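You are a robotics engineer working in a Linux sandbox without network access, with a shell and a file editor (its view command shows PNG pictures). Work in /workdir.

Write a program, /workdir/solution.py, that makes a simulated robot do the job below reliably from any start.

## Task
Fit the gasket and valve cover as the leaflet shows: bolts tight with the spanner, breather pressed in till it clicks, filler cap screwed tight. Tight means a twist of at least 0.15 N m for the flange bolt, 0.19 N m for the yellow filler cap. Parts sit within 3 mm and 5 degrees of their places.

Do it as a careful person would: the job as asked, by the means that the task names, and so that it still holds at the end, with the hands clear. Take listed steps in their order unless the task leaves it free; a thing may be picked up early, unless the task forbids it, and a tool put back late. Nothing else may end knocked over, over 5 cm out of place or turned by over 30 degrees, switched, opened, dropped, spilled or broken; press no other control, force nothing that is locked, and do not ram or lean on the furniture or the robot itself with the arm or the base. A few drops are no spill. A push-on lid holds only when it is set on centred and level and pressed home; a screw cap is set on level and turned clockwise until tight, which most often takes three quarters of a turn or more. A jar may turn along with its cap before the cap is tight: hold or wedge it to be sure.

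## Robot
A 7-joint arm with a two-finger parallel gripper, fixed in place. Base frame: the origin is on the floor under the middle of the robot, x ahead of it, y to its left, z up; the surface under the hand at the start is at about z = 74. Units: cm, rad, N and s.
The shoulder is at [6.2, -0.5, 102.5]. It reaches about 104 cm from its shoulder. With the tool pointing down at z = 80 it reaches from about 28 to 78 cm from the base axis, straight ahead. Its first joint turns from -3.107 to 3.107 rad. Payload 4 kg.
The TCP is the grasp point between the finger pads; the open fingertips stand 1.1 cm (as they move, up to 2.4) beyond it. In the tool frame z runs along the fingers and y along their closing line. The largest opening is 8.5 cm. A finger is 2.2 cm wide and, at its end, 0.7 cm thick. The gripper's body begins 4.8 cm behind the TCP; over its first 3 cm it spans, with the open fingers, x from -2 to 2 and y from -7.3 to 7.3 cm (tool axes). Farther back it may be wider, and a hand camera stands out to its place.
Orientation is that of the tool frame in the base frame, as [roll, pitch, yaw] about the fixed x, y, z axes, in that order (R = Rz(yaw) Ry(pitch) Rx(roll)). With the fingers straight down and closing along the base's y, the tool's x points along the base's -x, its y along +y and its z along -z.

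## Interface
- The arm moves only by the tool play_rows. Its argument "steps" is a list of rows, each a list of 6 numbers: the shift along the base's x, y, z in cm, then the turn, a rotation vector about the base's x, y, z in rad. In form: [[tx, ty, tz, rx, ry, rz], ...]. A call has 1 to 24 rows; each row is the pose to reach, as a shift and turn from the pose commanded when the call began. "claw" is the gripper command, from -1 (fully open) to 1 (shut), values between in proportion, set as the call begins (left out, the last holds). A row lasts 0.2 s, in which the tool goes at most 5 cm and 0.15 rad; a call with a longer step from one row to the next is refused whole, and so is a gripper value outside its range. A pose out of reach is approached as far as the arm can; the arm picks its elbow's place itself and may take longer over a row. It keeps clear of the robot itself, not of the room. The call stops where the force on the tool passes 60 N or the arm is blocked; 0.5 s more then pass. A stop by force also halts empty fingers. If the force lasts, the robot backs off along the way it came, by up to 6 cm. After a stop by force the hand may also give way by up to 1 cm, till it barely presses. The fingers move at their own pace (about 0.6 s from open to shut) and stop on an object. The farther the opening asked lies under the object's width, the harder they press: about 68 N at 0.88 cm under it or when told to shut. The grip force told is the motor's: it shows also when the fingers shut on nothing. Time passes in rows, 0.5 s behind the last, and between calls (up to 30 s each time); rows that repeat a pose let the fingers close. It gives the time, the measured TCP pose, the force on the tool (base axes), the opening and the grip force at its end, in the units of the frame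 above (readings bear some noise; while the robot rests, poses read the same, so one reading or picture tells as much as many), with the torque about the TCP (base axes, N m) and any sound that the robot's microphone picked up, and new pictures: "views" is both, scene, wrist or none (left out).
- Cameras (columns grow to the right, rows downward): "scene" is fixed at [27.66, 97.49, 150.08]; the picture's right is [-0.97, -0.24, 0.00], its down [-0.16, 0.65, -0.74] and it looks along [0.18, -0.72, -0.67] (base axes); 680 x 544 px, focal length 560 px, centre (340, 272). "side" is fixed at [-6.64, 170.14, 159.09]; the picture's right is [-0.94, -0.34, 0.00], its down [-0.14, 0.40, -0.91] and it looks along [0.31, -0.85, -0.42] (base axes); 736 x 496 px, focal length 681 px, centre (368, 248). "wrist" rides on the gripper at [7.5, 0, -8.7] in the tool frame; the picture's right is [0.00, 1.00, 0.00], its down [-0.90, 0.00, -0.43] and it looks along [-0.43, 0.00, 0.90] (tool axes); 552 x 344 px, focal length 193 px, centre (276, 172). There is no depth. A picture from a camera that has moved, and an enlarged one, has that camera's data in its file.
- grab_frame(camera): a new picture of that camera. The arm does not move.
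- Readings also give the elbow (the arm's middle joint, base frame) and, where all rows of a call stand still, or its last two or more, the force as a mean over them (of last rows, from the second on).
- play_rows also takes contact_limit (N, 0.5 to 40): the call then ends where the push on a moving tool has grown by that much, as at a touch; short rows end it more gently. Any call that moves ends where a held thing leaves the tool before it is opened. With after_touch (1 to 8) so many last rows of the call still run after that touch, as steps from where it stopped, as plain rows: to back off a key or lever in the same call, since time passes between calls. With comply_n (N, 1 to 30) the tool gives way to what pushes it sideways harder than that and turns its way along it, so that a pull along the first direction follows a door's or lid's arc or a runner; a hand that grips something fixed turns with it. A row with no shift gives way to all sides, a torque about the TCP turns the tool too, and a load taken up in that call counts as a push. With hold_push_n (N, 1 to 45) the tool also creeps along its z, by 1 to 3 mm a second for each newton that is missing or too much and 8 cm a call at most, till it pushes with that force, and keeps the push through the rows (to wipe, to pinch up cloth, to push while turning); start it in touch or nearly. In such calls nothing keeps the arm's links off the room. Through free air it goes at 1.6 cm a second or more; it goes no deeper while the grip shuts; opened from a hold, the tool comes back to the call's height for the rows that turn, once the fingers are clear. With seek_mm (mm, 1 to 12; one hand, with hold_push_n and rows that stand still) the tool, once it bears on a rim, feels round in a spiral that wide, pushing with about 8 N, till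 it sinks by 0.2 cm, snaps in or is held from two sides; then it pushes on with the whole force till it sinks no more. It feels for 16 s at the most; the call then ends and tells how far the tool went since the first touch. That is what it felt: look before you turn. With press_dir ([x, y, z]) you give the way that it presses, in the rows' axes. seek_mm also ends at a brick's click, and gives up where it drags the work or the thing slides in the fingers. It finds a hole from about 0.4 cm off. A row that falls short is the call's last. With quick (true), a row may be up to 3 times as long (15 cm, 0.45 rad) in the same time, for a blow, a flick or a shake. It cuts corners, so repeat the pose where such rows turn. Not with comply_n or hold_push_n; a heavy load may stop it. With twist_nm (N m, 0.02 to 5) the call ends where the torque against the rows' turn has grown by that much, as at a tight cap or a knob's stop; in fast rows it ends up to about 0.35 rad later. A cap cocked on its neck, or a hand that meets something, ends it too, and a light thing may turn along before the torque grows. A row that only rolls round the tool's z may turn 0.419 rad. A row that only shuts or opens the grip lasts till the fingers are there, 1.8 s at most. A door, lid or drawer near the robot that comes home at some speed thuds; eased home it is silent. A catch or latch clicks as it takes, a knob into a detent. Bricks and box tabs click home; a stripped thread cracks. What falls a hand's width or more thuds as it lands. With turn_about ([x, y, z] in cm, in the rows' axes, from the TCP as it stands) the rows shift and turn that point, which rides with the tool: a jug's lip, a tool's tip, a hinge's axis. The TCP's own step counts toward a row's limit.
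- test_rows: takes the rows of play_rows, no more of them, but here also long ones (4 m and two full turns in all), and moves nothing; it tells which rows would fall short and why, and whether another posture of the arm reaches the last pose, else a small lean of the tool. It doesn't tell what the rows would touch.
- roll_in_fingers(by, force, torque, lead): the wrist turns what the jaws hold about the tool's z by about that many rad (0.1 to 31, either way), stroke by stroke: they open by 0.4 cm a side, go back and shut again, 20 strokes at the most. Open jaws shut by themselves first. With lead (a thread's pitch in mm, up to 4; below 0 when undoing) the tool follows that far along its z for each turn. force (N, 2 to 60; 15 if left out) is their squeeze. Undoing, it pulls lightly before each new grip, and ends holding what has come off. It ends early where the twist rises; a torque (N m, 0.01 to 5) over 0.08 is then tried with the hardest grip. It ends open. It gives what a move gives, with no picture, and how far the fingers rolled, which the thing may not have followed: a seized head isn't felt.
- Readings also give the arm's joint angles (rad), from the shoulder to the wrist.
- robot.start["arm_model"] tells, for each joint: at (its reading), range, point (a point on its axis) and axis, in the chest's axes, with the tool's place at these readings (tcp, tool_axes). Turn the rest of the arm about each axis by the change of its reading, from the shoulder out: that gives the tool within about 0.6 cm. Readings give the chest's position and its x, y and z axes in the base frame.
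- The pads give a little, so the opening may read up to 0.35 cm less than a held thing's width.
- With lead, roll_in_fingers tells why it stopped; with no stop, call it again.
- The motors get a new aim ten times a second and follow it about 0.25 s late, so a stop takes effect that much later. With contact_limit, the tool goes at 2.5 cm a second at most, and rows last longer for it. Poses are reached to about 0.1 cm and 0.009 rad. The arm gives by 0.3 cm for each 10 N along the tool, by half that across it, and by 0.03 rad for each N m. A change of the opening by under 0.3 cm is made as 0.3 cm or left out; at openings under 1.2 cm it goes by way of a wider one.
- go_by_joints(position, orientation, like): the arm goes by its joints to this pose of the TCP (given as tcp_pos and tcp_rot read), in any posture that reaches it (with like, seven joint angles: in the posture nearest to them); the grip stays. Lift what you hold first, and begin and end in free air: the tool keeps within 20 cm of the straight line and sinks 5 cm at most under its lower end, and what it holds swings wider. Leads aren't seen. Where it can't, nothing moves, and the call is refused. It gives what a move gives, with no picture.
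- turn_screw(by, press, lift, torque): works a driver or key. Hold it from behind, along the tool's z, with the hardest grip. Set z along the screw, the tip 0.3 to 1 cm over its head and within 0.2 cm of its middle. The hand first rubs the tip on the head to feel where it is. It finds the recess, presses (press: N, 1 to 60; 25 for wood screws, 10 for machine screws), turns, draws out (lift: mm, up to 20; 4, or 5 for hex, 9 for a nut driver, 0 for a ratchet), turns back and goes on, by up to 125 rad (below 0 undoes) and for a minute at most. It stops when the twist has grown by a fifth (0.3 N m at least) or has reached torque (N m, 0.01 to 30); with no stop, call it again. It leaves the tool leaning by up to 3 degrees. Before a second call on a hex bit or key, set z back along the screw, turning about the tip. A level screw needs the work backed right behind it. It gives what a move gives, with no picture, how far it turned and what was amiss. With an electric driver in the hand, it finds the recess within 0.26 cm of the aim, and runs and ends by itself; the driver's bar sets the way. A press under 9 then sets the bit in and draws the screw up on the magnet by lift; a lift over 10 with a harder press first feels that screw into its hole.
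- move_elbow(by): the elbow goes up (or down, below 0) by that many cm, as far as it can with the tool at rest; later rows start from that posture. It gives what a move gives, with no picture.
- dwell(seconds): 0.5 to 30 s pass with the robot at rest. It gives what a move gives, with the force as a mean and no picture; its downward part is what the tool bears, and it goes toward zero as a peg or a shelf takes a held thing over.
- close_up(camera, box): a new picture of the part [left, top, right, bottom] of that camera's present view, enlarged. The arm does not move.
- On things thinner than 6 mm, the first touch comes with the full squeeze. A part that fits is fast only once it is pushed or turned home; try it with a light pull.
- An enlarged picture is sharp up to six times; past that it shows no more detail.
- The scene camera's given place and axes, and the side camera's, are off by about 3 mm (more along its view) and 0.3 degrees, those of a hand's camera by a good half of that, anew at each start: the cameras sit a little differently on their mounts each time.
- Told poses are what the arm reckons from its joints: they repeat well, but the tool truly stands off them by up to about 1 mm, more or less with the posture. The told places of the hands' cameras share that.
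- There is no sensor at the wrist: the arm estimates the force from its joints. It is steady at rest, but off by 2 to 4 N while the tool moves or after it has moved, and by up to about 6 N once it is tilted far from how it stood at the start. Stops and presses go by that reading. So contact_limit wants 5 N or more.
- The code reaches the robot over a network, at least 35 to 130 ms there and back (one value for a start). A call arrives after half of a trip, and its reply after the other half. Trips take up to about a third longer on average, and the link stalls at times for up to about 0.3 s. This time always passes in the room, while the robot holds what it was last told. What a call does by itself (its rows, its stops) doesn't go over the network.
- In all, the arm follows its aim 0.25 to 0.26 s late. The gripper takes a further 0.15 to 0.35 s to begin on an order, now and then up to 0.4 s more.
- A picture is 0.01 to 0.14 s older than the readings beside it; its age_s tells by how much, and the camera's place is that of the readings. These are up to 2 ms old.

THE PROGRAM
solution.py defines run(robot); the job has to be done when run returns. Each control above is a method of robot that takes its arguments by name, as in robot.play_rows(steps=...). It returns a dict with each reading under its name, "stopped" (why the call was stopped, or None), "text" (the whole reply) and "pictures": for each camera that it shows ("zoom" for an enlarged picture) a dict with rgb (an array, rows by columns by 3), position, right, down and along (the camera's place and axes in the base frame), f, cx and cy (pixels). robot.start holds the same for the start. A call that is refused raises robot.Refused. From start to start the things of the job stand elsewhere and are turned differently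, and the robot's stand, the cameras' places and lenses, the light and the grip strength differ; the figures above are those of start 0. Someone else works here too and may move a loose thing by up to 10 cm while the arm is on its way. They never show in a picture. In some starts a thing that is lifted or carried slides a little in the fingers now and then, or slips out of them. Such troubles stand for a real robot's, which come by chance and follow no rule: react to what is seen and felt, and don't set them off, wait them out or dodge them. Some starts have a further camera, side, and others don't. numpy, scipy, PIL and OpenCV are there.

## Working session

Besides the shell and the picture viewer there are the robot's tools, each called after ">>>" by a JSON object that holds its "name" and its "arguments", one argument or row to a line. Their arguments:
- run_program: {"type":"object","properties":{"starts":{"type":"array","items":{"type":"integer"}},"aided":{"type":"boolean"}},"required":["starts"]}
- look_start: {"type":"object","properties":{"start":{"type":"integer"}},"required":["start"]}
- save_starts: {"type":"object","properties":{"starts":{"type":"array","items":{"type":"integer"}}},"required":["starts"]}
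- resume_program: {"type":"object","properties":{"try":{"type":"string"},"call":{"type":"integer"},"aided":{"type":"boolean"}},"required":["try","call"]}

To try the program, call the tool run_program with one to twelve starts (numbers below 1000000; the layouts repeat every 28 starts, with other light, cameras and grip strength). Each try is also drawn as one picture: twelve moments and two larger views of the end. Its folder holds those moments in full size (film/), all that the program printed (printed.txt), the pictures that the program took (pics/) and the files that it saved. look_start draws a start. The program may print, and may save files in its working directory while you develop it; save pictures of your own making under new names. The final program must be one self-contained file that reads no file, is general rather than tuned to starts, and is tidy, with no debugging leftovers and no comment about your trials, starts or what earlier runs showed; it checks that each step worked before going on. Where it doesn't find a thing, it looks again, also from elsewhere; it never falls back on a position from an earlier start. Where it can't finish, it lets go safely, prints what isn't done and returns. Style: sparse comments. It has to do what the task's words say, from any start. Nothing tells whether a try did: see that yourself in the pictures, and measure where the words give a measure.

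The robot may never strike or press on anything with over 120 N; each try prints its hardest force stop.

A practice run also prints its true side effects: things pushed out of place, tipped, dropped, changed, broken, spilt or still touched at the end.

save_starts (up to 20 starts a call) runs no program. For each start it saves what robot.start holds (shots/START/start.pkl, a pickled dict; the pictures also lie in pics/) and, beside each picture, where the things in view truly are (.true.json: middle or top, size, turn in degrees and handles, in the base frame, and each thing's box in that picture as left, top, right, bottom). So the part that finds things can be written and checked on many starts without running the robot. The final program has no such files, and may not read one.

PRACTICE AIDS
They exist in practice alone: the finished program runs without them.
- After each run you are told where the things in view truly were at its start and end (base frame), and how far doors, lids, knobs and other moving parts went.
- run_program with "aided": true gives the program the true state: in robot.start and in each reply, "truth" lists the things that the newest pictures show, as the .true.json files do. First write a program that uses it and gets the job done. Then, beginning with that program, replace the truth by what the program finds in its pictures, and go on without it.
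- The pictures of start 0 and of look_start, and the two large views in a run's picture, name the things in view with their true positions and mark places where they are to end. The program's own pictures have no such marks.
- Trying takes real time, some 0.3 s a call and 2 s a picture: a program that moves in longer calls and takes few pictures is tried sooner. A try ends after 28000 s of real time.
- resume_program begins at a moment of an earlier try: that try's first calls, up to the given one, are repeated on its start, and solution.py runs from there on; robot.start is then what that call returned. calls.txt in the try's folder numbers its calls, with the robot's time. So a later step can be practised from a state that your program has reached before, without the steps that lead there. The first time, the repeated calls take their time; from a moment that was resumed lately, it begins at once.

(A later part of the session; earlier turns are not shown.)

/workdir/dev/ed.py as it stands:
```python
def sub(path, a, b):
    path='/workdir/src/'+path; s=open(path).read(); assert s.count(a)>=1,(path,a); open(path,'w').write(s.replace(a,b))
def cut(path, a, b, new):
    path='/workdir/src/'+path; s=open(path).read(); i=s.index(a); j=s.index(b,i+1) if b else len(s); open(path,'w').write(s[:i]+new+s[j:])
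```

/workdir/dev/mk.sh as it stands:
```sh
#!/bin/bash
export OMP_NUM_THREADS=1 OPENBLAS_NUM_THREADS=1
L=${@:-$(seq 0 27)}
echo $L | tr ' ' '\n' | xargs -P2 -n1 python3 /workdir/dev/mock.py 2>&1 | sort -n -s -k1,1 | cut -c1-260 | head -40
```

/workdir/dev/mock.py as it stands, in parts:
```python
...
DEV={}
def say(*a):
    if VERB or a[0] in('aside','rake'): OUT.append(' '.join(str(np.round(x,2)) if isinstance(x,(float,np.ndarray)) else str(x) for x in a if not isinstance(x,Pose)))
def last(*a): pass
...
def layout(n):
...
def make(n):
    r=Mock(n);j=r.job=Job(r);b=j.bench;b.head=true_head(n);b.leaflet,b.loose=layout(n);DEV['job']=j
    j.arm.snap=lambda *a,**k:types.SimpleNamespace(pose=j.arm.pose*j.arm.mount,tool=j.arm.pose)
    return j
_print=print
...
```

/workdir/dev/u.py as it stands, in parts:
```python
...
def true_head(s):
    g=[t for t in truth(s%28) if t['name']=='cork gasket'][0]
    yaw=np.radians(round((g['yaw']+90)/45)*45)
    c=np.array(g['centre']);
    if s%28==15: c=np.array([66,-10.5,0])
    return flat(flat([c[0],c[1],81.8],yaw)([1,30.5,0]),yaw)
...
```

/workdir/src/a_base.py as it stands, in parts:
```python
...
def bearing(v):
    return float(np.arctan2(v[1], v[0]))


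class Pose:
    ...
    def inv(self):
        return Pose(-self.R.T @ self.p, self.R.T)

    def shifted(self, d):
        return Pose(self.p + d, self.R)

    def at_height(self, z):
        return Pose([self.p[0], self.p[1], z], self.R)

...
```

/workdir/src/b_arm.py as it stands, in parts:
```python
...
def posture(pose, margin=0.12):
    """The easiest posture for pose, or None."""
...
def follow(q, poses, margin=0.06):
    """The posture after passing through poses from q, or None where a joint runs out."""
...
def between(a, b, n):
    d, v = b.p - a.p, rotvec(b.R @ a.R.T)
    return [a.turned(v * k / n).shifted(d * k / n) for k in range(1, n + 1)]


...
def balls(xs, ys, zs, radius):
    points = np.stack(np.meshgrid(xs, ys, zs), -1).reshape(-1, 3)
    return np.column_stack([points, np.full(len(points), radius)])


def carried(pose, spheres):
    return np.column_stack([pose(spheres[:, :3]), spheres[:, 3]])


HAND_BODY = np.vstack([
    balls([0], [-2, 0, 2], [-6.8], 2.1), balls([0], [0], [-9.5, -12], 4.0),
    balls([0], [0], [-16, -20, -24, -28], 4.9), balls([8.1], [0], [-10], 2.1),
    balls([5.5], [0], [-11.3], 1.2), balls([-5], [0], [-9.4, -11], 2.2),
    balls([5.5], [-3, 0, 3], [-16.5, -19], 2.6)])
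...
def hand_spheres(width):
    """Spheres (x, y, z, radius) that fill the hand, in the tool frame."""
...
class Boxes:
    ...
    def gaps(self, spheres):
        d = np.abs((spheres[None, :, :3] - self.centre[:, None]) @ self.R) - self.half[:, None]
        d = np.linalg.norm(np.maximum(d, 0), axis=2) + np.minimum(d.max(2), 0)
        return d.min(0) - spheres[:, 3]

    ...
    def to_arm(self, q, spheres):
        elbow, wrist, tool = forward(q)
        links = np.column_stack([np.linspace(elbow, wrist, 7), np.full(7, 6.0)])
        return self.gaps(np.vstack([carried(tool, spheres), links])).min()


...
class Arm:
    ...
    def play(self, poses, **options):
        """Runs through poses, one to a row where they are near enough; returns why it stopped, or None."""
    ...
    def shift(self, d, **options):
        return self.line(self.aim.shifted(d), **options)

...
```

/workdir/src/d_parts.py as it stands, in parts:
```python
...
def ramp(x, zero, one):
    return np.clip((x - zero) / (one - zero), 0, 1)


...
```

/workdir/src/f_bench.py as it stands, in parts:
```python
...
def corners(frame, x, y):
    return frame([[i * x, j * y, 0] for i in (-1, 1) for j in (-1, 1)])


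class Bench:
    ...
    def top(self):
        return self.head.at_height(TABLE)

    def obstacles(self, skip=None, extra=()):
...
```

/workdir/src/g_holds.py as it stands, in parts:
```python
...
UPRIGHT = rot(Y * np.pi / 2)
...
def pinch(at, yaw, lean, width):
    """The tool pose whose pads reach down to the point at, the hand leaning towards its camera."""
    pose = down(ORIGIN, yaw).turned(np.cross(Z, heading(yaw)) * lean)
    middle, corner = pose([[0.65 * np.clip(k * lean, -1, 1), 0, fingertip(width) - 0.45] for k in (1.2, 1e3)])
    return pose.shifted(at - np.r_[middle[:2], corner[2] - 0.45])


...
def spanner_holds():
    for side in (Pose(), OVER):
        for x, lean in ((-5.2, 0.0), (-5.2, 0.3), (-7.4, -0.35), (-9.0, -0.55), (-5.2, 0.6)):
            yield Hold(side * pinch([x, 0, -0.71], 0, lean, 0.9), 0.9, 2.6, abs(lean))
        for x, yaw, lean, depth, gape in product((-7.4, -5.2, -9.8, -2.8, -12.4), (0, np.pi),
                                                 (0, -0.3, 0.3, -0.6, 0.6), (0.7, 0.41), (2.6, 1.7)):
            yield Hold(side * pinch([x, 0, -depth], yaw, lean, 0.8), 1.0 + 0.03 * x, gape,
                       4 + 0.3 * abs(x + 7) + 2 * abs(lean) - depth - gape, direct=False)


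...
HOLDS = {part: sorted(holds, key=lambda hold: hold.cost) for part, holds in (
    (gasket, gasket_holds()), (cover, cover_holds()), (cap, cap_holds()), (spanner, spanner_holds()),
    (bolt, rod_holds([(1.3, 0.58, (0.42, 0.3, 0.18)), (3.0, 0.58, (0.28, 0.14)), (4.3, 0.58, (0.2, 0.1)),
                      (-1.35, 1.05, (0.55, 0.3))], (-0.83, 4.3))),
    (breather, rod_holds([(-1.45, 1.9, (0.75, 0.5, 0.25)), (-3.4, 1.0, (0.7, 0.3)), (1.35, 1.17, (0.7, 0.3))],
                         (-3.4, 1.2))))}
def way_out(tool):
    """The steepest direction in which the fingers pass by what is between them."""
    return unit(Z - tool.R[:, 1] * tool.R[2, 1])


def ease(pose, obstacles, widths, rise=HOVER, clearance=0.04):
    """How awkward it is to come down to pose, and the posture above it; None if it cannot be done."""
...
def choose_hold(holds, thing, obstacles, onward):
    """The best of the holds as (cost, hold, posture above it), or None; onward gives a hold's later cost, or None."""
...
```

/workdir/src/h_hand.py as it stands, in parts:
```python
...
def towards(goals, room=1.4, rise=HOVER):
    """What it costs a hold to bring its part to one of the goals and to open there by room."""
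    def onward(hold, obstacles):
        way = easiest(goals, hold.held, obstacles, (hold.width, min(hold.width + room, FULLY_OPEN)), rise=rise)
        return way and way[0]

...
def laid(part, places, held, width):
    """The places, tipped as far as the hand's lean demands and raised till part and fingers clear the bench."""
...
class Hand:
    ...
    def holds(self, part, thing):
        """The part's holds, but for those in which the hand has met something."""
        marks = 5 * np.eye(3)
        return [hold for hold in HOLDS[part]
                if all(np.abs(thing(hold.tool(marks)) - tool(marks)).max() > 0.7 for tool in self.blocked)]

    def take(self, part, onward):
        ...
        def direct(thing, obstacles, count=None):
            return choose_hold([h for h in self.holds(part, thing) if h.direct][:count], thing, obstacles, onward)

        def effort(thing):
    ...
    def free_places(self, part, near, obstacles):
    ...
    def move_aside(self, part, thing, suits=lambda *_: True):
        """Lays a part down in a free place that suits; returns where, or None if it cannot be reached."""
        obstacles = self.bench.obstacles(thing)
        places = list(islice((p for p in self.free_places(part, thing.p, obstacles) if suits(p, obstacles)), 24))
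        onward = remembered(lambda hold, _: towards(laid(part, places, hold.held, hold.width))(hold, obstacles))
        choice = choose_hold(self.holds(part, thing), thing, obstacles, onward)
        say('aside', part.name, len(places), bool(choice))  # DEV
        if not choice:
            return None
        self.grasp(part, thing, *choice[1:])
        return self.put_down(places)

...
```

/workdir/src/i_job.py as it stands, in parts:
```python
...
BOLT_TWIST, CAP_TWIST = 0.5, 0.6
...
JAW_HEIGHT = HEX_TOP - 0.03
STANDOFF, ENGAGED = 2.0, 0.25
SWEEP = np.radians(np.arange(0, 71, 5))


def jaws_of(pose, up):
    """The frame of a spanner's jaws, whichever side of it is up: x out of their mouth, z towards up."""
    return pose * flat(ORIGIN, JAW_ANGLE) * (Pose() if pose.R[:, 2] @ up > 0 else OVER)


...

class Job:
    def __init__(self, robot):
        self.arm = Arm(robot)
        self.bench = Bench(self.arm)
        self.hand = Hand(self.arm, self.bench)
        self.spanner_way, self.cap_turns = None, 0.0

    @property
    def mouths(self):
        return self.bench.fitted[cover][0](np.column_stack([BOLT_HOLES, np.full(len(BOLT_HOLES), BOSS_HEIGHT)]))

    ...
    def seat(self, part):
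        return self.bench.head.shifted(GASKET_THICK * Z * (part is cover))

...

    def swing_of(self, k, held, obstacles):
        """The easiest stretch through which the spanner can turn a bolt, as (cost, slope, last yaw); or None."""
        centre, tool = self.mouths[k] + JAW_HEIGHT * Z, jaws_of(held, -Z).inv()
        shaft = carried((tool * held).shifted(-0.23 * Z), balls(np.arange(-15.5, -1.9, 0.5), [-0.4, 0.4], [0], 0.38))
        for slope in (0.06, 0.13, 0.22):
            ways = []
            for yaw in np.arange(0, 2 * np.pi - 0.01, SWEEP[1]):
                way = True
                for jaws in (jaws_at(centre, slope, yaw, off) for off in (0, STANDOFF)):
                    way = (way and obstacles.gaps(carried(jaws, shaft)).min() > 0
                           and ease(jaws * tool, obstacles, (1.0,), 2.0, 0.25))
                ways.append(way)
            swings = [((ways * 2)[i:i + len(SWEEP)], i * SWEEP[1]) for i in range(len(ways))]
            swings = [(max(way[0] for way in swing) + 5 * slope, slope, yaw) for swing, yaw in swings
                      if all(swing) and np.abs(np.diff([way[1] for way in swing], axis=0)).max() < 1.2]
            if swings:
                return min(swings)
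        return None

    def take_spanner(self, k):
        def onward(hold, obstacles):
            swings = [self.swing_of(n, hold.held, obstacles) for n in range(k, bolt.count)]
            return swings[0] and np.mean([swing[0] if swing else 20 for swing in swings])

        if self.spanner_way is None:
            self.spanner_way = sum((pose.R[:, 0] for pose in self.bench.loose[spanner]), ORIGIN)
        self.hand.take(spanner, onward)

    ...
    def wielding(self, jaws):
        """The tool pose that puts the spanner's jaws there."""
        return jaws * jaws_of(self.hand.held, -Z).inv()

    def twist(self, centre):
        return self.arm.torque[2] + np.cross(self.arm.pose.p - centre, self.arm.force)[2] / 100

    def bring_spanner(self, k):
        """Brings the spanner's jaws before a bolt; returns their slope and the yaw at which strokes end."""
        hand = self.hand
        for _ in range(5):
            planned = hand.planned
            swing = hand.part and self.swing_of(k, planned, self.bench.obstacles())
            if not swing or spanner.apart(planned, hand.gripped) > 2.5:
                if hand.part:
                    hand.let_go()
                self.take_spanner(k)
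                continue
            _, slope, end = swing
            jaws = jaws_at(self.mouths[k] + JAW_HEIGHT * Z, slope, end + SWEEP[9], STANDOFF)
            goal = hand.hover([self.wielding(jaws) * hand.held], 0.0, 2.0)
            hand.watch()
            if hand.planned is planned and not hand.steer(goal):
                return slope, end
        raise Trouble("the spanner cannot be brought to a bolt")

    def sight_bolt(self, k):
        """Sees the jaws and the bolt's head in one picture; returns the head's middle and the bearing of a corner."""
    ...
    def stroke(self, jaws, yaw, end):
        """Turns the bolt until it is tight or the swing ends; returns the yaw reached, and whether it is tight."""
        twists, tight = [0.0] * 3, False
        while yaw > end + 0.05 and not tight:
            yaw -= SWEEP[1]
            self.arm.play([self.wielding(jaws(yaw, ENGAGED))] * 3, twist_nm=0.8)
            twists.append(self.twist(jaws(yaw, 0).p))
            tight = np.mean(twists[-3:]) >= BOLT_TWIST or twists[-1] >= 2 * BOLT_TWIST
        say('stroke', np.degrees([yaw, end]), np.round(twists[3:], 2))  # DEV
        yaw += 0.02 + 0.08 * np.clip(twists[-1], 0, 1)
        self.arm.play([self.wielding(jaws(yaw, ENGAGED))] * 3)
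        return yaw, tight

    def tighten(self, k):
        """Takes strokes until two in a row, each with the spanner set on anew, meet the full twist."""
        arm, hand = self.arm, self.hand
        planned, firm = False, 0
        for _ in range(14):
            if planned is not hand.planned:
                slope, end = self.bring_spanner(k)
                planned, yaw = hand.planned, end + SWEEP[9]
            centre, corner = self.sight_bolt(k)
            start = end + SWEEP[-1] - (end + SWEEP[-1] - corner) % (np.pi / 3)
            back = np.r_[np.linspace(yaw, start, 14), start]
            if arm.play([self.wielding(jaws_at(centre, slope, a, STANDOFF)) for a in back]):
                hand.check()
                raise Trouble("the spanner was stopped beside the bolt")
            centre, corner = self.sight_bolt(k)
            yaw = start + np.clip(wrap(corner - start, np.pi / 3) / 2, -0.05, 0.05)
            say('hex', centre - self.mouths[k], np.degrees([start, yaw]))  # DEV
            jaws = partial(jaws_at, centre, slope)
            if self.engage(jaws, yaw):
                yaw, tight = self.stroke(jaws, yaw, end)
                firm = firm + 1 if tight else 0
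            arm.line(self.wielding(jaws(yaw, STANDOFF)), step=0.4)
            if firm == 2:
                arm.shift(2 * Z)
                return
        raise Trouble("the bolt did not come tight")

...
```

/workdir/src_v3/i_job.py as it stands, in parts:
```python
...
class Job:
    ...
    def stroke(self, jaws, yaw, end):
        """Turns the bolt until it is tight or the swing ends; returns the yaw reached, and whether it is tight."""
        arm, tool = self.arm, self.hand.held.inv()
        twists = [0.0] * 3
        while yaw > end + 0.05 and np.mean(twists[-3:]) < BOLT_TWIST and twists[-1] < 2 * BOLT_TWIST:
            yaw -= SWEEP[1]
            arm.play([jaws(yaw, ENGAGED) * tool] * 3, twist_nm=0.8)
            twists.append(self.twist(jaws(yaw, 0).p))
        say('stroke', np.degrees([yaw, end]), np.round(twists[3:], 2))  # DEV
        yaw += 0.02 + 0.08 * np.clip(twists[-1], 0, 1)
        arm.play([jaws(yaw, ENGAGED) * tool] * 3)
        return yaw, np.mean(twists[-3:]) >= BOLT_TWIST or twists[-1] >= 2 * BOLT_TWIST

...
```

View /workdir/start0/pics/000_scene.png

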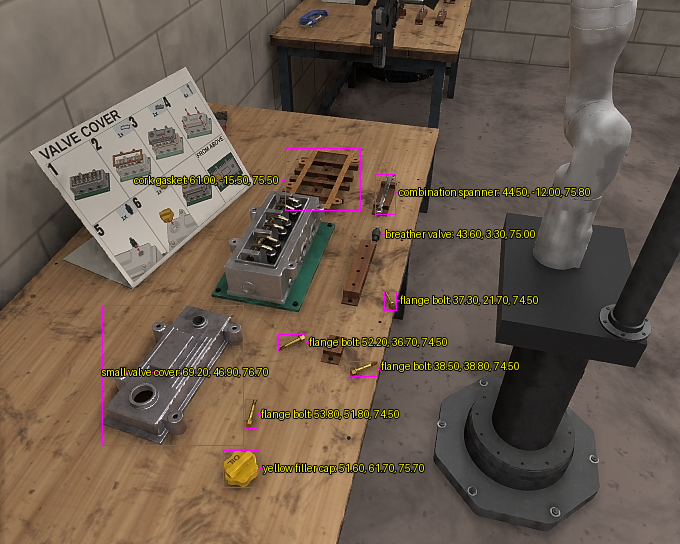

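```bash
cd /workdir && cat > /tmp/sw.py <<'E'
import sys; sys.argv=sys.argv[:1]+['-x']+sys.argv[1:]
__name__='x';exec(open('/workdir/dev/mock.py').read())
def why(pose,obstacles,rise=2.0,clearance=.25):
    spheres,up=hand_spheres(1.0),way_out(pose)
    needed = clearance + 0.6 * ramp(spheres[:, 2], 0.0, -7.0)
    tips = spheres[spheres[:, 2] > 0]
    if obstacles.gaps(carried(pose, tips)).min() < clearance: return 't'
    if (obstacles.gaps(carried(pose, spheres)) - needed).min()<0: return 'h'
    q=posture(pose)
    if q is None: return 'r'
    above=follow(q, between(pose, pose.shifted(rise * up), 2))
    if above is None: return 'R'
    if obstacles.to_arm(q, HAND_BODY) < 0.6 or obstacles.to_arm(above, spheres) < 0.3: return 'a'
    return '.'
for n in map(int,sys.argv[2:]):
    j=make(n);b=j.bench;b.loose[cover]=[];b.fitted[cover]=[j.seat(cover)];b.loose[bolt]=[];b.loose[gasket]=[];b.fitted[bolt]=[Pose(m,UPRIGHT) for m in j.mouths]
    _print(n,b.head.p,b.head.yaw,(b.top.inv()*b.leaflet).p,(b.top.inv()*b.leaflet).yaw, j.mouths[3])
    ob=b.obstacles();k=3
    for x,lean in ((-5.2,0),(-5.2,.3),(-5.2,.6),(-7.4,-.35),(-9,-.55),(-9,0),(-12,0)):
      held=pinch([x,0,-.71],0,lean,.9).inv()
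      centre, tool = j.mouths[k] + JAW_HEIGHT * Z, jaws_of(held, -Z).inv()
      shaft = carried((tool * held).shifted(-0.23 * Z), balls(np.arange(-15.5, -1.9, 0.5), [-0.4, 0.4], [0], 0.38))
      for slope in (.06,.22):
        s=''
        for yaw in np.arange(0, 2 * np.pi - 0.01, SWEEP[1]):
            c='.'
            for jaws in (jaws_at(centre, slope, yaw, off) for off in (0, STANDOFF)):
                if c=='.': c='s' if ob.gaps(carried(jaws, shaft)).min()<=0 else why(jaws*tool,ob)
            s+=c
        _print(s,x,lean,slope)
E
python3 /tmp/sw.py 5 19
```

```text
5 [67.  20.  81.8] 0.0 [13.  -3.3  0. ] -0.1599999999999998 [73.4 25.5 85.5]
sssstssssssssssss...sssRRrrrrrssssssssssssssssrrrrrrrrrrrrrrrrrttsssssss -5.2 0 0.06
tttttsssssssssssrrrrR........ssssssssssssssssrrRRrrrrrrrrrrrrrrrrrtttttt -5.2 0 0.22
sssstssssssssssssrrrsssrrrrRsssssssssssssssssss............Rrrrrtsssssss -5.2 0.3 0.06
tttttsssssssssssrrrrrrrrr....ssssssssssssssss.............Rrrrrrrrrttttt -5.2 0.3 0.22
sssstssssssssssssrrrsssrrrR.sssssssssssssssssss.............Rrrrtsssssss -5.2 0.6 0.06
tttttsssssssssssrrrrrrrrrr...ssssssssssssssshhhhhhhhhh......rrrrrrtttttt -5.2 0.6 0.22
sssstsssssssssssst..sss.rrrrrrssssssssssssssssrrrrrrrrrrrrrrrrrrtsssssss -7.4 -0.35 0.06
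....tssssssssssst.......RRrrrrrrssssssssssssrrrrrrrrrrrrrrrrrrrrrR...... -7.4 -0.35 0.22
sssstsssssssssssstttsssRrrrrhhsssssssssssssssshrrrrrrrrrrrrrrrrrssssssss -9 -0.55 0.06
....sssssssssssstt......rrrrrrrhsssssssssssshrrrrrrrrrrrrrrrrrrrr....... -9 -0.55 0.22
sssstsssssssssssstttsssRRrrrrrssssssssssssssssrrrrrrrrrrrrrrrrrrRsssssss -9 0 0.06
rrrRtssssssssssstt.......RrrrRrrssssssssssssrrrrrrrrrrrrrrrrrrrrrrrrrrrr -9 0 0.22
ssssssssssssssssst..sssRrrrrrrssssssssssssssssrrrrrrrrrrrrrrrrrrssssssss -12 0 0.06
....ssssssssssss.........rRrrrrrssssssssssssrrrrrrrrrrrrrrrrrrrrrrrrrR.. -12 0 0.22
19 [72.   5.  81.8] 0.0 [19.3 -7.8  0. ] 0.11000000000000043 [78.4 10.5 85.5]
sssstssssssssssssRrrsssrrrrrrrrrrrrrrrrrrrrrrrrrrrrrrrrrrrrrrrrttsssssss -5.2 0 0.06
tttttsssssssssssrrrrrrrRRrrrrrrrrrrrrrRRRrrrrrrrrrrrrrrrrrrrrrrrrrtttttt -5.2 0 0.22
sssstssssssssssssrrrsssrrRrrR......sssssssssss........Rrrrrrrrrrtsssssss -5.2 0.3 0.06
tttttsssssssssssrrrrrrrR..............sssss............rrrrrrrrrrrrttttt -5.2 0.3 0.22
sssstssssssssssssrrrsssrR..........sssssssssss...........rrrrrrrtsssssss -5.2 0.6 0.06
tttttsssssssssssrrrrrrrr..............shhhhhhhhhhhhhhh..Rrrrrrrrrrtttttt -5.2 0.6 0.22
sssstsssssssssssst..sssrrrrrrrrrrrrrrrrrrrrrrrrrrrrrrrrrrrrrrr..tsssssss -7.4 -0.35 0.06
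....tssssssssssst....rrrrrrrrrrrrrrrrrrrrrrrrrrrrrrrrrrrrrrrrrrrR....... -7.4 -0.35 0.22
sssstsssssssssssstttsssrrrrrrrrrrrrhhhhhhhhhhhrrrrrrrrrrrrrrrr..ssssssss -9 -0.55 0.06
....sssssssssssstt...Rrrrrrrrrrrrrrrrrrrrrrrrrrrrrrrrrrrrrrrrrr......... -9 -0.55 0.22
sssstsssssssssssstttsssrrrrrrrrrrrrrrrrrrrrrrrrrrrrrrrrrrrrrrrrrssssssss -9 0 0.06
rrrrtssssssssssstt.RRRrrrrrrrrrrrrrrrrrrrrrrrrrrrrrrrrrrrrrrrrrrrrrrrrrr -9 0 0.22
ssssssssssssssssst..sssrrrrrrrrrrrrrrrrrrrrrrrrrrrrrrrrrrrrrrrr.ssssssss -12 0 0.06
....ssssssssssss....RRrrrrrrrrrrrrrrrrrrrrrrrrrrrrrrrrrrrrrrrrrrrrrrrR.. -12 0 0.22
```

```bash
cd /workdir && cat > /tmp/lf.py <<'E'
__name__='x';exec(open('/workdir/dev/mock.py').read())
for n in range(28):
    h=true_head(n);l,L=layout(n);r=h.at_height(74).inv()*l
    _print(n,h.p[:2].round(0),round(np.degrees(h.yaw)),r.p[:2].round(0),round(r.yaw,2),end=' | ' if n%3<2 else '\n')
E
python3 /tmp/lf.py; echo; sed -i 's/for x,lean in ((-5.2,0).*/for x,lean in ((-5.2,.45),(-4.2,.45),(-4.2,.6),(-5.2,.8),(-7.4,-.55),(-7.4,-.8),(-9,-.8)):/; s/for slope in (.06,.22)/for slope in (.13,.22)/' /tmp/sw.py; python3 /tmp/sw.py 5 19; grep -h "# stroke" runs/024_start*/log.txt | head -12 | cut -c1-120
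```

```text
0 [62. 15.] 0 [19. -4.] -0.25 | 1 [62. 20.] 0 [18. -7.] 0.11 | 2 [67.  5.] 0 [23.  4.] -0.01
3 [67. 25.] 0 [ 21. -11.] 0.08 | 4 [62. 10.] 0 [ 14. -10.] 0.11 | 5 [67. 20.] 0 [13. -3.] -0.16
6 [52. 30.] 0 [20.  4.] 0.11 | 7 [67. 15.] 0 [19. -1.] 0.05 | 8 [62. 10.] 0 [20. -9.] 0.29
9 [72. 15.] 0 [19.  0.] 0.0 | 10 [67. 15.] 0 [23. -7.] 0.02 | 11 [57. 15.] 0 [19.  4.] 0.14
12 [62. 15.] 0 [16. -3.] 0.29 | 13 [57. 15.] 0 [ 19. -10.] 0.29 | 14 [ 51. -37.] -45 [20. -7.] 0.29
15 [67. 20.] 0 [21. -7.] -0.19 | 16 [57.  5.] 0 [20. 10.] -0.07 | 17 [62. 25.] 0 [ 20. -10.] 0.02
18 [ 30. -58.] -45 [23. -8.] 0.08 | 19 [72.  5.] 0 [19. -8.] 0.11 | 20 [57. 25.] 0 [ 14. -11.] -0.19
21 [37. 51.] 45 [19. 10.] -0.25 | 22 [72.  5.] 0 [ 17. -10.] -0.07 | 23 [67. 10.] 0 [21.  4.] -0.01
24 [67. 15.] 0 [19. -1.] 0.08 | 25 [62. 15.] 0 [19.  0.] 0.0 | 26 [62. 15.] 0 [19.  0.] 0.0
27 [57. 10.] 0 [19.  0.] 0.0 | 
5 [67.  20.  81.8] 0.0 [13.  -3.3  0. ] -0.1599999999999998 [73.4 25.5 85.5]
sssstssssssssssssrrrrrrrrr...sssssssssssssssss..............rrrrrsssssss -5.2 0.45 0.13
tttttsssssssssssrrrrrrrrrR...ssssssssssssssss..............rrrrrrrtttttt -5.2 0.45 0.22
sssstssssssssssssrrrrrrrrr...sssssssssssssssss..............rrrrrsssssss -4.2 0.45 0.13
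tttttsssssssssssrrrrrrrrrR...ssssssssssssssss..............Rrrrrrrrrrttt -4.2 0.45 0.22
sssstssssssssssssrrrrrrrrr...sssssssssssssssss..............rrrrrsssssss -4.2 0.6 0.13
tttttsssssssssssrrrrrrrrrr...ssssssssssssssshhhhhhhhhh......rrrrrrhhhttt -4.2 0.6 0.22
sssstssssssssssssrrrrrrrrrhhhhssssssssssssssshhhhhhhhhhhhhhhrrrrrsssssss -5.2 0.8 0.13
tttttsssssssssssrrrrrrrrhhhhhhhhsssssssssssshhhhhhhhhhhhhhhhhrrhhhtttttt -5.2 0.8 0.22
sssstsssssssssssst......rrrrrrsssssssssssssssrrrrrrrrrrrrrrrrrrr.sssssss -7.4 -0.55 0.13
....tssssssssssst.......rrrrrrrrssssssssssssrrrrrrrrrrrrrrrrrrrrr....... -7.4 -0.55 0.22
sssstsssssssssssst......rrrrhhssssssssssssssshhrrrrrrrrrrrrrrrrr.sssssss -7.4 -0.8 0.13
....tssssssssssst.......rrrrrhhhsssssssssssshhrrrrrrrrrrrrrrrrrr........ -7.4 -0.8 0.22
sssstsssssssssssst.....rrrrhhhssssssssssssssshhhrrrrrrrrrrrrrrrr.sssssss -9 -0.8 0.13
....tssssssssssst.......rrrrrhhhsssssssssssshhhrrrrrrrrrrrrrrrrrR....... -9 -0.8 0.22
19 [72.   5.  81.8] 0.0 [19.3 -7.8  0. ] 0.11000000000000043 [78.4 10.5 85.5]
sssstssssssssssssrrrrrrrr...........sssssssss...........rrrrrrrrrsssssss -5.2 0.45 0.13
tttttsssssssssssrrrrrrrr..............sssss.............rrrrrrrrrrtttttt -5.2 0.45 0.22
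sssstssssssssssssrrrrrrrr...........sssssssss...........Rrrrrrrrrsssssss -4.2 0.45 0.13
tttttsssssssssssrrrrrrrr..............sssss.............rrrrrrrrrrrrrttt -4.2 0.45 0.22
sssstssssssssssssrrrrrrrR...........sssssssss............rrrrrrrrsssssss -4.2 0.6 0.13
tttttsssssssssssrrrrrrrr..............sshhhhhhhhhhhhhh..Rrrrrrrrrrrrrttt -4.2 0.6 0.22
sssstssssssssssssrrrrrrrhhhhhhhhhhhhhhhhhhhhhhhhhhhhhhhhhhhhrrrrrsssssss -5.2 0.8 0.13
tttttsssssssssssrrrrrrrrhhhhhhhhhhhhhhhhhhhhhhhhhhhhhhhhhhhhhrrrrrtttttt -5.2 0.8 0.22
sssstsssssssssssst...rrrrrrrrrrrrrrrrrrrrrrrrrrrrrrrrrrrrrrrrr...sssssss -7.4 -0.55 0.13
....tssssssssssst....rrrrrrrrrrrrrrrrrrrrrrrrrrrrrrrrrrrrrrrrrr......... -7.4 -0.55 0.22
sssstsssssssssssst...rrrrrrrrrrrrrrhhhhhhhhhhhhrrrrrrrrrrrrrrr...sssssss -7.4 -0.8 0.13
....tssssssssssst....rrrrrrrrrrrrrrrrhhhhhhhhrrrrrrrrrrrrrrrrr.......... -7.4 -0.8 0.22
sssstsssssssssssst..Rrrrrrrrrrrrrhhhhhhhhhhhhhhrrrrrrrrrrrrrrr...sssssss -9 -0.8 0.13
....tssssssssssst....rrrrrrrrrrrrrrhhhhhhhhhhhhrrrrrrrrrrrrrrrR......... -9 -0.8 0.22
# stroke [334.76, 335.0] [0.09, 0.15, 0.22, 0.28, 0.33, 0.46, 0.51]
# stroke [382.91, 335.0] [0.68, 0.69, 0.71]
# stroke [376.31, 335.0] [0.72, 0.85]
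# stroke [14.44, 15.0] [0.24, 0.25, 0.25, 0.26, 0.47, 0.38, 0.39, 0.46, 0.59, 0.67]
# stroke [63.13, 15.0] [0.7, 0.73, 0.88]
# stroke [329.01, 325.0] [0.16, 0.29, 0.3, 0.3, 0.36, 0.45, 0.55, 0.61]
# stroke [378.46, 325.0] [0.74, 0.73, 0.84]
# stroke [102.36, 100.0] [0.15, 0.08, 0.15, 0.21, 0.16, 0.14, 0.14, 0.14]
# stroke [101.42, 100.0] [0.14, 0.08, 0.13, 0.06, 0.14, 0.16, 0.07]
# stroke [98.58, 100.0] [0.19, 0.25, 0.17, 0.18, 0.22, 0.14, 0.07, 0.23, 0.17, 0.28, 0.38, 0.45, 0.47]
# stroke [146.17, 100.0] [0.51, 0.65, 0.67]
# stroke [139.83, 100.0] [0.76, 0.8]
```

```bash
cd /workdir && cat > /tmp/e.py <<'E'
import sys; sys.path.insert(0,'dev')
from ed import *
sub('g_holds.py','for x, lean in ((-5.2, 0.0), (-5.2, 0.3), (-7.4, -0.35), (-9.0, -0.55), (-5.2, 0.6)):','for x, lean in ((-5.2, 0.0), (-5.2, 0.3), (-5.2, 0.45), (-5.2, 0.6), (-7.4, -0.35), (-9.0, -0.55), (-9.0, -0.75)):')
sub('h_hand.py','''            return choose_hold([h for h in self.holds(part, thing) if h.direct][:count], thing, obstacles, onward)
''','''            holds = (h for h in self.holds(part, thing) if h.direct and not (count and onward(h, obstacles) is None))
            return choose_hold(islice(holds, count), thing, obstacles, onward)
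''')
sub('i_job.py','SWEEP = np.radians(np.arange(0, 71, 5))\n','NOTCH = np.radians(5)\n')
sub('i_job.py','''class Job:
''','''def stroke_start(first, corner):
    """The earliest yaw of a swing at which the jaws fit a head that has a corner at that bearing."""
    return first + 0.05 - (first + 0.05 - corner) % (np.pi / 3)


class Job:
''')
sub('i_job.py','self.spanner_way, self.cap_turns = None, 0.0','self.spanner_way, self.corners, self.cap_turns = None, {}, 0.0')
cut('i_job.py','    def swing_of','    def take_spanner','''    def swing_of(self, k, held, obstacles):
        """The best stretch through which the spanner can turn a bolt, as (cost, slope, first yaw, last yaw); or None."""
        centre, tool = self.mouths[k] + JAW_HEIGHT * Z, jaws_of(held, -Z).inv()
        shaft = carried((tool * held).shifted(-0.23 * Z), balls(np.arange(-15.5, -1.9, 0.5), [-0.4, 0.4], [0], 0.38))
        swings = []
        for slope in (0.06, 0.13, 0.22):
            ways = []
            for yaw in np.arange(0, 2 * np.pi - 0.01, NOTCH):
                way = True
                for jaws in (jaws_at(centre, slope, yaw, off) for off in (0, STANDOFF)):
                    way = (way and obstacles.gaps(carried(jaws, shaft)).min() > 0
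                           and ease(jaws * tool, obstacles, (1.0,), 2.0, 0.25))
                ways.append(way)
            for i, notches in product(range(len(ways)), (14, 13, 11, 9, 7, 5)):
                swing, first, end = (ways * 2)[i:i + notches + 1], (i + notches) * NOTCH, i * NOTCH
                if (all(swing) and np.abs(np.diff([way[1] for way in swing], axis=0)).max() < 1.2
                        and stroke_start(first, self.corners.get(k, first)) > end + 1.5 * NOTCH):
                    cost = max(way[0] for way in swing) + 5 * slope + 14 - notches + 8 * (notches < 13)
                    swings.append((cost, slope, first, end))
            if swings and min(swings)[0] < 6:
                break
        return min(swings, default=None)

''')
sub('i_job.py','swing[0] if swing else 20','swing[0] if swing else 25')
sub('i_job.py','returns their slope and the yaw at which strokes end."""','returns their slope and the yaws between which they can swing."""')
sub('i_job.py','''            _, slope, end = swing
            jaws = jaws_at(self.mouths[k] + JAW_HEIGHT * Z, slope, end + SWEEP[9], STANDOFF)''','''            _, slope, first, end = swing
            say('swing', np.array(swing))  # DEV
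            jaws = jaws_at(self.mouths[k] + JAW_HEIGHT * Z, slope, (first + end) / 2, STANDOFF)''')
sub('i_job.py','                return slope, end\n','                return slope, first, end\n')
cut('i_job.py','        twists, tight = [0.0] * 3, False',"        say('stroke'",'''        twists = [0.0] * 3
        for yaw in np.linspace(yaw, end, int((yaw - end) / NOTCH) + 2)[1:]:
            self.arm.play([self.wielding(jaws(yaw, ENGAGED))] * 3, twist_nm=0.8)
            twists.append(self.twist(jaws(yaw, 0).p))
            tight = max(np.mean(twists[-3:]), twists[-1] / (1.2 if yaw == end else 2)) >= BOLT_TWIST
            if tight:
                break
''')
cut('i_job.py','        for _ in range(14):\n            if planned is not','            back = np.r_','''        for _ in range(16):
            if planned is not hand.planned:
                slope, first, end = self.bring_spanner(k)
                planned, yaw = hand.planned, (first + end) / 2
            centre, self.corners[k] = self.sight_bolt(k)
            start = stroke_start(first, self.corners[k])
            if start < end + 1.5 * NOTCH:
                planned = False
                arm.shift(2 * Z)
                continue
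''')
E
python3 /tmp/e.py; grep -n SWEEP src/*.py; sed -i "s/in('aside','rake')/in('aside','rake') or a[0]=='swing' and a[1][0]>6/" dev/mock.py; time dev/mk.sh 3 5 19 22
cat > /tmp/b4.py <<'E'
__name__='x';exec(open('/workdir/dev/mock.py').read())
j=make(4);b=j.bench
for p in b.loose[bolt]:
    r=b.top.inv()*p;_print(r([-.83,0,0]),r([4.3,0,0]))
E
python3 /tmp/b4.py
```

```text
3 ok calls 363 sim 624 cpu 45 aside cover 24 True | slow lay the cover 14 | aside bolt 24 True | slow tighten bolt 1 12
5 ok calls 341 sim 591 cpu 29 aside bolt 24 True | slow tighten bolt 1 13 | swing [11.75  0.13  5.15  4.19]
19 ok calls 337 sim 577 cpu 29 aside bolt 24 True | slow tighten bolt 1 14
22 ok calls 322 sim 569 cpu 31 slow tighten bolt 1 15
[-22.539  10.004   0.733] [-22.727   4.897   0.283]
[-10.241  -0.539   0.749] [-9.975 -5.642  0.296]
[-14.167  -1.138   0.726] [-14.776  -6.211   0.262]
[-9.135 13.123  0.733] [-13.945  11.397   0.279]
real	1m18.427s
user	2m16.633s
sys	0m0.306s
```

```bash
cd /workdir && cat >> /tmp/b4.py <<'E'
b.loose[cover]=[];b.fitted[cover]=[j.seat(cover)];b.loose[gasket]=[]
t=b.loose[bolt][2];b.loose[bolt]=[t];ob=b.obstacles(t)
_print((b.top.inv()*b.loose[breather][0]).p,(b.top.inv()*b.loose[cap][0]).p)
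for h in HOLDS[bolt]:
    if h.width>5:
        pose=t*h.tool;sp=np.vstack([hand_spheres(round(w,1)) for w in (h.width,h.gape)]);g=ob.gaps(carried(pose,sp))-.04-0.6 * ramp(sp[:, 2], 0.0, -7.0);i=g.argmin()
        if g[i]>-.12:_print(round(h.cost,2),round(g[i],2),sp[i],b.top.inv()(pose(sp[i,:3])),bool(ease(pose,ob,(h.width,h.gape))))
E
python3 /tmp/b4.py | tail -n +5 | head -30
```

```text
[-22.125  27.17    0.93 ] [-19.298  15.446   0.   ]
4.5 -0.11 [-0.77  -2.88   1.724  0.33 ] [-13.404  -6.693   0.258] False
4.68 0.07 [-0.77  -2.88   1.724  0.33 ] [-13.406  -6.71    0.437] True
4.78 0.06 [-0.77  -2.88   1.724  0.33 ] [-13.499  -6.697   0.426] True
4.78 0.06 [ 0.77  -2.88   1.724  0.33 ] [-14.842  -6.536   0.426] True
4.78 0.06 [-0.77   2.88   1.724  0.33 ] [-14.842  -6.536   0.426] True
```

```bash
cd /workdir && dev/mk.sh 4; cat >> /tmp/b4.py <<'E'
places=list(islice(j.hand.free_places(bolt,t.p,ob),24))
for h in HOLDS[bolt]:
    if h.width>5 and ease(t*h.tool,ob,(h.width,h.gape)):
        L=laid(bolt,places,h.held,h.width);_print(len(L),towards(L)(h,ob))
E
python3 /tmp/b4.py | tail -n 4
```

```text
4 FAIL calls 157 sim 316 cpu 25 aside bolt 24 True | aside bolt 24 False | TROUBLE put in bolt 4: the bolt cannot be reached
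24 0.0008974708845112644
24 0.005206557300834613
24 0.0015480039140849389
24 0.0015480039140849389
```

```bash
cd /workdir && sed -i "s/say('aside', part.name, len(places), bool(choice))/say('aside', part.name, len(places), bool(choice), (self.bench.top.inv() * thing).p)/" src/h_hand.py && dev/mk.sh 4; cat src/c_match.py src/e_see.py
```

```text
4 FAIL calls 157 sim 316 cpu 26 aside bolt 24 True [-14.27  -1.96   0.66] | aside bolt 24 False [-10.2   -1.36   0.66] | TROUBLE put in bolt 4: the bolt cannot be reached


# ---------------------------------------------------------------- matching things in any pose

DICE = np.random.default_rng(1)


def posed(rows, points):
    """The points under each row of shift and turn."""
    return points @ Rotation.from_rotvec(rows[:, 3:]).as_matrix().transpose(0, 2, 1) + rows[:, None, :3]


def breed(score, rows, spread, rounds, kept=30, brood=12):
    """The best rows of shift and turn, after trying ever closer round the better ones."""
    marks = score(rows)
    for shrink in np.geomspace(1, 0.1, rounds):
        order = np.argsort(-marks)[:kept]
        a, b, c = rows[DICE.choice(order, (3, kept * brood))]
        young = a + (b - c) * DICE.random((len(a), 1)) ** 3 + DICE.normal(size=a.shape) * spread * shrink
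        rows, marks = np.vstack([rows[order], young]), np.r_[marks[order], score(young)]
    return rows[np.argsort(-marks)[:kept]]


def skin(pieces, count):
    """Points spread evenly over the outside of the pieces, and the normals there."""
    hulls = [ConvexHull(np.vstack([piece, piece - 1e-3 * Z])) for piece in pieces]
    corners = np.vstack([hull.points[hull.simplices] for hull in hulls])
    area = np.linalg.norm(np.cross(corners[:, 1] - corners[:, 0], corners[:, 2] - corners[:, 0]), axis=1)
    faces = DICE.choice(len(area), 20 * count, p=area / area.sum())
    points = np.einsum("nk,nkc->nc", DICE.dirichlet((1, 1, 1), len(faces)), corners[faces])
    normals = np.vstack([hull.equations[:, :3] for hull in hulls])[faces]
    room = 99.0 * np.all([((points + 0.01 * normals) @ hull.equations[:, :3].T + hull.equations[:, 3]).max(1) > 0
                          for hull in hulls], axis=0)
    chosen = []
    for _ in range(count):
        chosen.append(room.argmax())
        room = np.minimum(room, np.linalg.norm(points - points[chosen[-1]], axis=1))
    return points[chosen], normals[chosen]


class Trace:
    """How much each place in a view speaks for a part, beyond what the known things there account for."""

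    def __init__(self, view, part, known):
        self.view, self.part = view, part
        self.rays = view.ray(np.stack(np.meshgrid(*(np.arange(0, n, 2) for n in view.size)), -1))
        self.depth, which = known.hit(view.pose.p, self.rays)
        cue = cv2.blur(part.cue(view.rgb).astype(np.float32), (3, 3))[::2, ::2]
        usual = np.full(cue.shape, 0.35, np.float32)
        for k in np.unique(which[which != 0]):
            usual[which == k] = max(0.35, np.percentile(cue[which == k], 70))
        fingers = shadow(view, finger_pieces(view.opening, view.tool), 6)[::2, ::2]
        self.signs = (cue - cv2.dilate(usual, np.ones((5, 5)))) * ~fingers

    def score(self, rows):
        points = posed(rows, self.part.skin)
        sight = points - self.view.pose.p
        far, uv = np.linalg.norm(sight, axis=2), self.view.project(points)
        facing = np.abs((posed(rows * [0, 0, 0, 1, 1, 1], self.part.normals) * sight).sum(2)) / far
        shown = self.view.inside(uv) & (far < lookup(self.depth, uv / 2) + 0.5)
        return (sample(self.signs, uv / 2) * facing * shown - ramp(points[..., 2], TABLE, TABLE - 2)).mean(1)

    def seeds(self, count):
        """Rows of shift and turn that put some point of the part where this view speaks for it."""
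        part = self.part
        liking = np.maximum(cv2.blur(self.signs, (3, 3)), 0).ravel() ** 2 * np.isfinite(self.depth.ravel()) + 1e-12
        at = DICE.choice(len(liking), count, p=liking / liking.sum())
        far = np.minimum(self.depth.ravel()[at], 99) - DICE.exponential(0.6 + 0.08 * part.size, count)
        tilt = DICE.normal(size=(count, 2)) * DICE.random((count, 1)) * (0.5 if part.size > 10 else 3)
        turn = Rotation.from_euler("xyz", np.column_stack([tilt, DICE.uniform(0, 2 * np.pi, count)]))
        places = self.view.pose.p + self.rays.reshape(-1, 3)[at] * far[:, None]
        return np.column_stack([places - turn.apply(DICE.choice(part.skin, count)), turn.as_rotvec()])


def match(views, part, known):
    """The pose of a part that best accounts for what the views show besides the known things, and how well."""
    traces = [Trace(view, part, known) for view in views]

    def score(rows):
        return np.mean([trace.score(rows) for trace in traces], 0)

    spread = np.repeat([0.3 + 0.04 * part.size, 0.1 + 1.5 / part.size], 3)
    rows = np.vstack([breed(score, trace.seeds(2500), spread, 8, 20, 10)[:4] for trace in traces * 2])
    best = breed(score, rows, spread / 2, 14)[:1]
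    return score(best)[0], part.plain(nudge(best[0]))


def surface(view, pieces, uv, margin):
    """How far along each ray the nearest of the pieces lies, grown by margin; inf where none does."""
    rays, depth = view.ray(uv), np.full(len(uv), np.inf)
    for piece in pieces:
        planes = ConvexHull(np.vstack([piece + margin * d for d in (X, Y, Z, -X, -Y, -Z)])).equations
        slope = rays @ planes[:, :3].T + 1e-9
        t = -(planes[:, :3] @ view.pose.p + planes[:, 3]) / slope
        enter, leave = np.where(slope < 0, t, 0).max(1), np.where(slope > 0, t, np.inf).min(1)
        depth = np.where(enter < leave, np.minimum(depth, enter + margin), depth)
    return depth


def edge_field(rgb, blur=0.3):
    """Edges as vectors at twice their angle, so that their sign does not count."""
    layers = np.dstack([np.sqrt(rgb + 4.0), 10 * np.log((rgb[..., 1] + 15.0) / (rgb[..., 2] + 15.0))])
    gx, gy = (gaussian_filter(layers, (1, 1, 0), order=o) for o in ((0, 1, 0), (1, 0, 0)))
    tensor = ((gx + 1j * gy) ** 2).sum(2) + 1e-9
    field = 1.3 * tensor / np.sqrt(np.abs(tensor)) / (0.15 + np.sqrt(gaussian_filter(np.abs(tensor), 3)))
    return cv2.GaussianBlur(np.dstack([field.real, field.imag]).astype(np.float32), (0, 0), blur)


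class Likeness:
    """The edges that a held thing showed the hand camera when it was gripped."""

    def __init__(self, view, pieces):
        field = edge_field(view.rgb)
        uv = np.argwhere(shadow(view, pieces, 10) & (np.linalg.norm(field, axis=2) > 0.55))[:, ::-1]
        uv = DICE.permutation(uv)[:2500]
        depth = surface(view, pieces, uv, 0.15)
        keep = depth < surface(view, finger_pieces(view.opening, view.tool), uv, 0.08)
        self.pads = Pose(Z * (fingertip(view.opening) - 0.5))
        self.points = (view.tool * self.pads).inv()(view.pose.p + view.ray(uv[keep]) * depth[keep, None])
        self.edges = field[uv[keep, 1], uv[keep, 0]]

    def slide(self, view):
        """How the thing has moved in the tool's frame since then."""
        frame, loose = view.tool * self.pads, np.array([0.5, 0.04, 0.25, 0.01, 0.2, 0.01])

        def score(field, n, rows):
            seen = sample(field, view.project(frame(posed(rows, self.points[:n]))))
            return (seen * self.edges[:n]).mean((1, 2)) / (1 + 0.01 * ((rows / loose) ** 2).sum(1))

        rough, fine = partial(score, edge_field(view.rgb, 3), 250), partial(score, edge_field(view.rgb), 1200)
        still = np.zeros((1, 6))
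        rows = breed(rough, DICE.normal(size=(3000, 6)) * loose, loose / 6, 5)
        best = breed(fine, np.vstack([rows, still]), loose / 12, 12, 12, 8)[:1]
        ends = frame(posed(np.vstack([still, best]), self.points)) - view.pose.p
        shown = np.linalg.norm(np.cross(unit(ends[0]), ends[1]), axis=1).max()
        self.gain, self.best = shown, best[0]  # DEV
        return self.pads * nudge(best[0] * (shown > 0.13)) * self.pads.inv()


# ---------------------------------------------------------------- seeing

def find_plate(views):
    """The green plate under the cylinder head, its x pointing away from the robot; or None."""
    step, half = 0.5, (80, 100)
    frame = Pose([30, 0, TABLE + 0.8])
    plans = [view.plan(frame, half, step) for view in views]
    green = np.mean([green_cue(rgb) * seen for rgb, seen in plans], 0).astype(np.float32)
    gx, gy = np.meshgrid(*[np.arange(-44, 45) * step] * 2)
    best, found = 0.12, None
    for yaw in np.radians(np.arange(0, 180, 3)):
        u, v = np.abs(gx * np.cos(yaw) + gy * np.sin(yaw)), np.abs(gy * np.cos(yaw) - gx * np.sin(yaw))
        rim = (u < 9) & (v < 14) & ((u > 5.4) | (v > 12.7))
        kernel = np.where(rim, 1.0, -1.0 * ((u < 12) & (v < 17))) / rim.sum()
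        _, score, _, spot = cv2.minMaxLoc(cv2.filter2D(green, -1, kernel, borderType=cv2.BORDER_CONSTANT))
        if score > best:
            p = frame(np.r_[np.array(spot) * step - half, 0])
            best, found = score, flat(p, bearing(p) + wrap(yaw - bearing(p), np.pi))
    return found


def find_leaflet(view, top):
    """The leaflet's stand behind the head, or None."""
    white = (grey_cue(view.rgb) * brightness(view.rgb)).astype(np.float32)
    along = np.linspace(-0.9, 0.9, 12)
    border = np.array([(a, s) for a in along for s in (-1, 1)] + [(s, a) for a in along for s in (-1, 1)])
    outward = np.trunc(border) * [0.025, 0.035]
    places = np.stack(np.meshgrid(np.arange(10, 34, 0.7), np.arange(-22, 22, 0.7), [0]), -1).reshape(-1, 1, 3)
    best, found = 0.2, None
    for yaw in np.arange(-0.4, 0.41, 0.03):
        inner, outer = (sample(white, view.project(top(places + flat(ORIGIN, yaw)(
            np.outer(b[:, 0], LEAFLET * Y) + np.outer(b[:, 1] + 1, LEAFLET * (X + Z) / 2)))))
            for b in (border - outward, border + outward))
        score = np.clip(inner - outer, -0.6, 0.6).mean(1)
        if score.max() > best:
            best, found = score.max(), top * flat(places[score.argmax(), 0], yaw)
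    say('leaflet', best)  # DEV
    return found


def calibrate(finger_fits, block_fits):
    """The hand camera's true place against its told one, and the pose of the block that it saw."""
    block = block_fits[0].pose
    wobble = np.array([0.03] * 3 + [0.0008] * 3)
    prior = np.r_[[0.2] * 3, [0.004] * 3, 1, 1, 0.3, 1e-4, 1e-4, 0.1, np.tile(wobble, len(block_fits))]

    def misses(x):
        x = x * prior
        poses = [f.edges[0].view.tool for f in finger_fits]
        poses += [block * nudge(x[6:12]) * nudge(d) for d in x[12:].reshape(-1, 6)]
        out = [x / prior]
        for fit, pose in zip(finger_fits + block_fits, poses):
            for e in fit.edges:
                moved = e.view.pose * (e.view.told * nudge(x[:6])).inv() * pose
                good = np.sqrt(e.weight) * (np.abs(e.misses(fit.pose)) < 1.5)
                out.append(e.misses(moved) * good * 6 / np.sqrt(len(good) + 20))
        return np.concatenate(out)

    x = least_squares(misses, np.zeros(len(prior)), diff_step=1e-4, method="lm").x * prior
    return nudge(x[:6]), block * nudge(x[6:12])


def find(view, part, area, hiding=()):
    """The fits of what looks like the part in a view, lying in area (frame, half sizes)."""
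    shape = part.shape
    fits = []
    for score, pose in spot(view, shape, part.rests[0], part.cue, area, hiding, part.count + 1):
        if score < 0.3:
            break
        fit = max((Fit([view], shape, pose.turned(Z * a, pose(shape.middle)), part.freedom,
                       1.5 if part is cover else 0.5, hiding) for a in (0, np.pi)), key=lambda f: f.quality)
        fit.score = score * fit.quality
        if fit.quality > 0.4:
            fits.append(fit)
    return fits


def lettering(views, pose):
    """What speaks for or against the filler cap lying so, by the dark print where it would bear its word."""
    word = pose * Pose([0, 1.3, 2.1])
    facing, view = max(((unit(view.pose.p - word.p) @ word.R[:, 2], view) for view in views), key=lambda v: v[0])
    red = view.plan(word, (0.9, 0.4), 0.03)[0][..., 0]
    return (facing > 0.6) * (min(np.mean(red < 0.6 * np.percentile(red, 75)), 0.3) - 0.12)


def identify(views, part, guesses, hiding):
    """The best fit of a part near any of the guesses, whichever way round it lies."""
    def best(poses, reach):
        fits = [Fit(views, part.shape, pose, part.askew, reach, hiding) for pose in poses]
        return max(fits, key=lambda fit: fit.quality + (part is cap and lettering(views, fit.pose)))

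    rough = best([twin for guess in guesses for twin in part.twins(guess)], 1.5 if part is cover else 0.6)
    return best(part.twins(rough.pose), 0.4)


def hexagon(view, middle, across):
    """The bearing of a corner of the level hexagon at middle."""
    step, half = 0.01, 1.0
    level = np.log(view.plan(Pose(middle), (half, half), step)[0] + 20.0)
    gx, gy = (gaussian_filter(level, (1.4, 1.4, 0), order=o) for o in ((0, 1, 0), (1, 0, 0)))
    tensor = gaussian_filter(((gx + 1j * gy) ** 2).sum(2), 1.0)
    tensor = np.dstack([tensor.real, tensor.imag]).astype(np.float32)
    facing = np.repeat(np.pi / 6 + np.arange(6) * np.pi / 3, 9)
    points = (across / 2 + 1j * np.tile(np.linspace(-0.25, 0.25, 9), 6)) * np.exp(1j * facing)

    def clarity(centres, yaw, scale):
        at = (np.reshape(centres, (-1, 1)) + scale * points * np.exp(1j * yaw)) / step
        seen = sample(tensor, np.dstack([at.real, at.imag]) + round(half / step))
        edge = seen[..., 0] * np.cos(2 * (facing + yaw)) + seen[..., 1] * np.sin(2 * (facing + yaw))
        return np.log1p(np.sqrt(np.maximum(edge, 0)) / 0.015).mean(1)

    grid = np.arange(-0.04, 0.041, 0.02)
    centres = (grid + 1j * grid[:, None]).ravel()
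    tries = [(yaw, scale) for yaw in np.arange(0, np.pi / 3, 0.04) for scale in (0.97, 1.0, 1.03)]
    scores = np.array([clarity(centres, *t) for t in tries])
    k, c = np.unravel_index(scores.argmax(), scores.shape)
    x = np.r_[centres[c].real, centres[c].imag, tries[k]]
    return minimize(lambda x: -clarity(x[0] + 1j * x[1], *x[2:])[0], x, method="Nelder-Mead",
                    options=dict(initial_simplex=np.vstack([x, x + 0.012 * np.eye(4)]), xatol=5e-4)).x[2]
```

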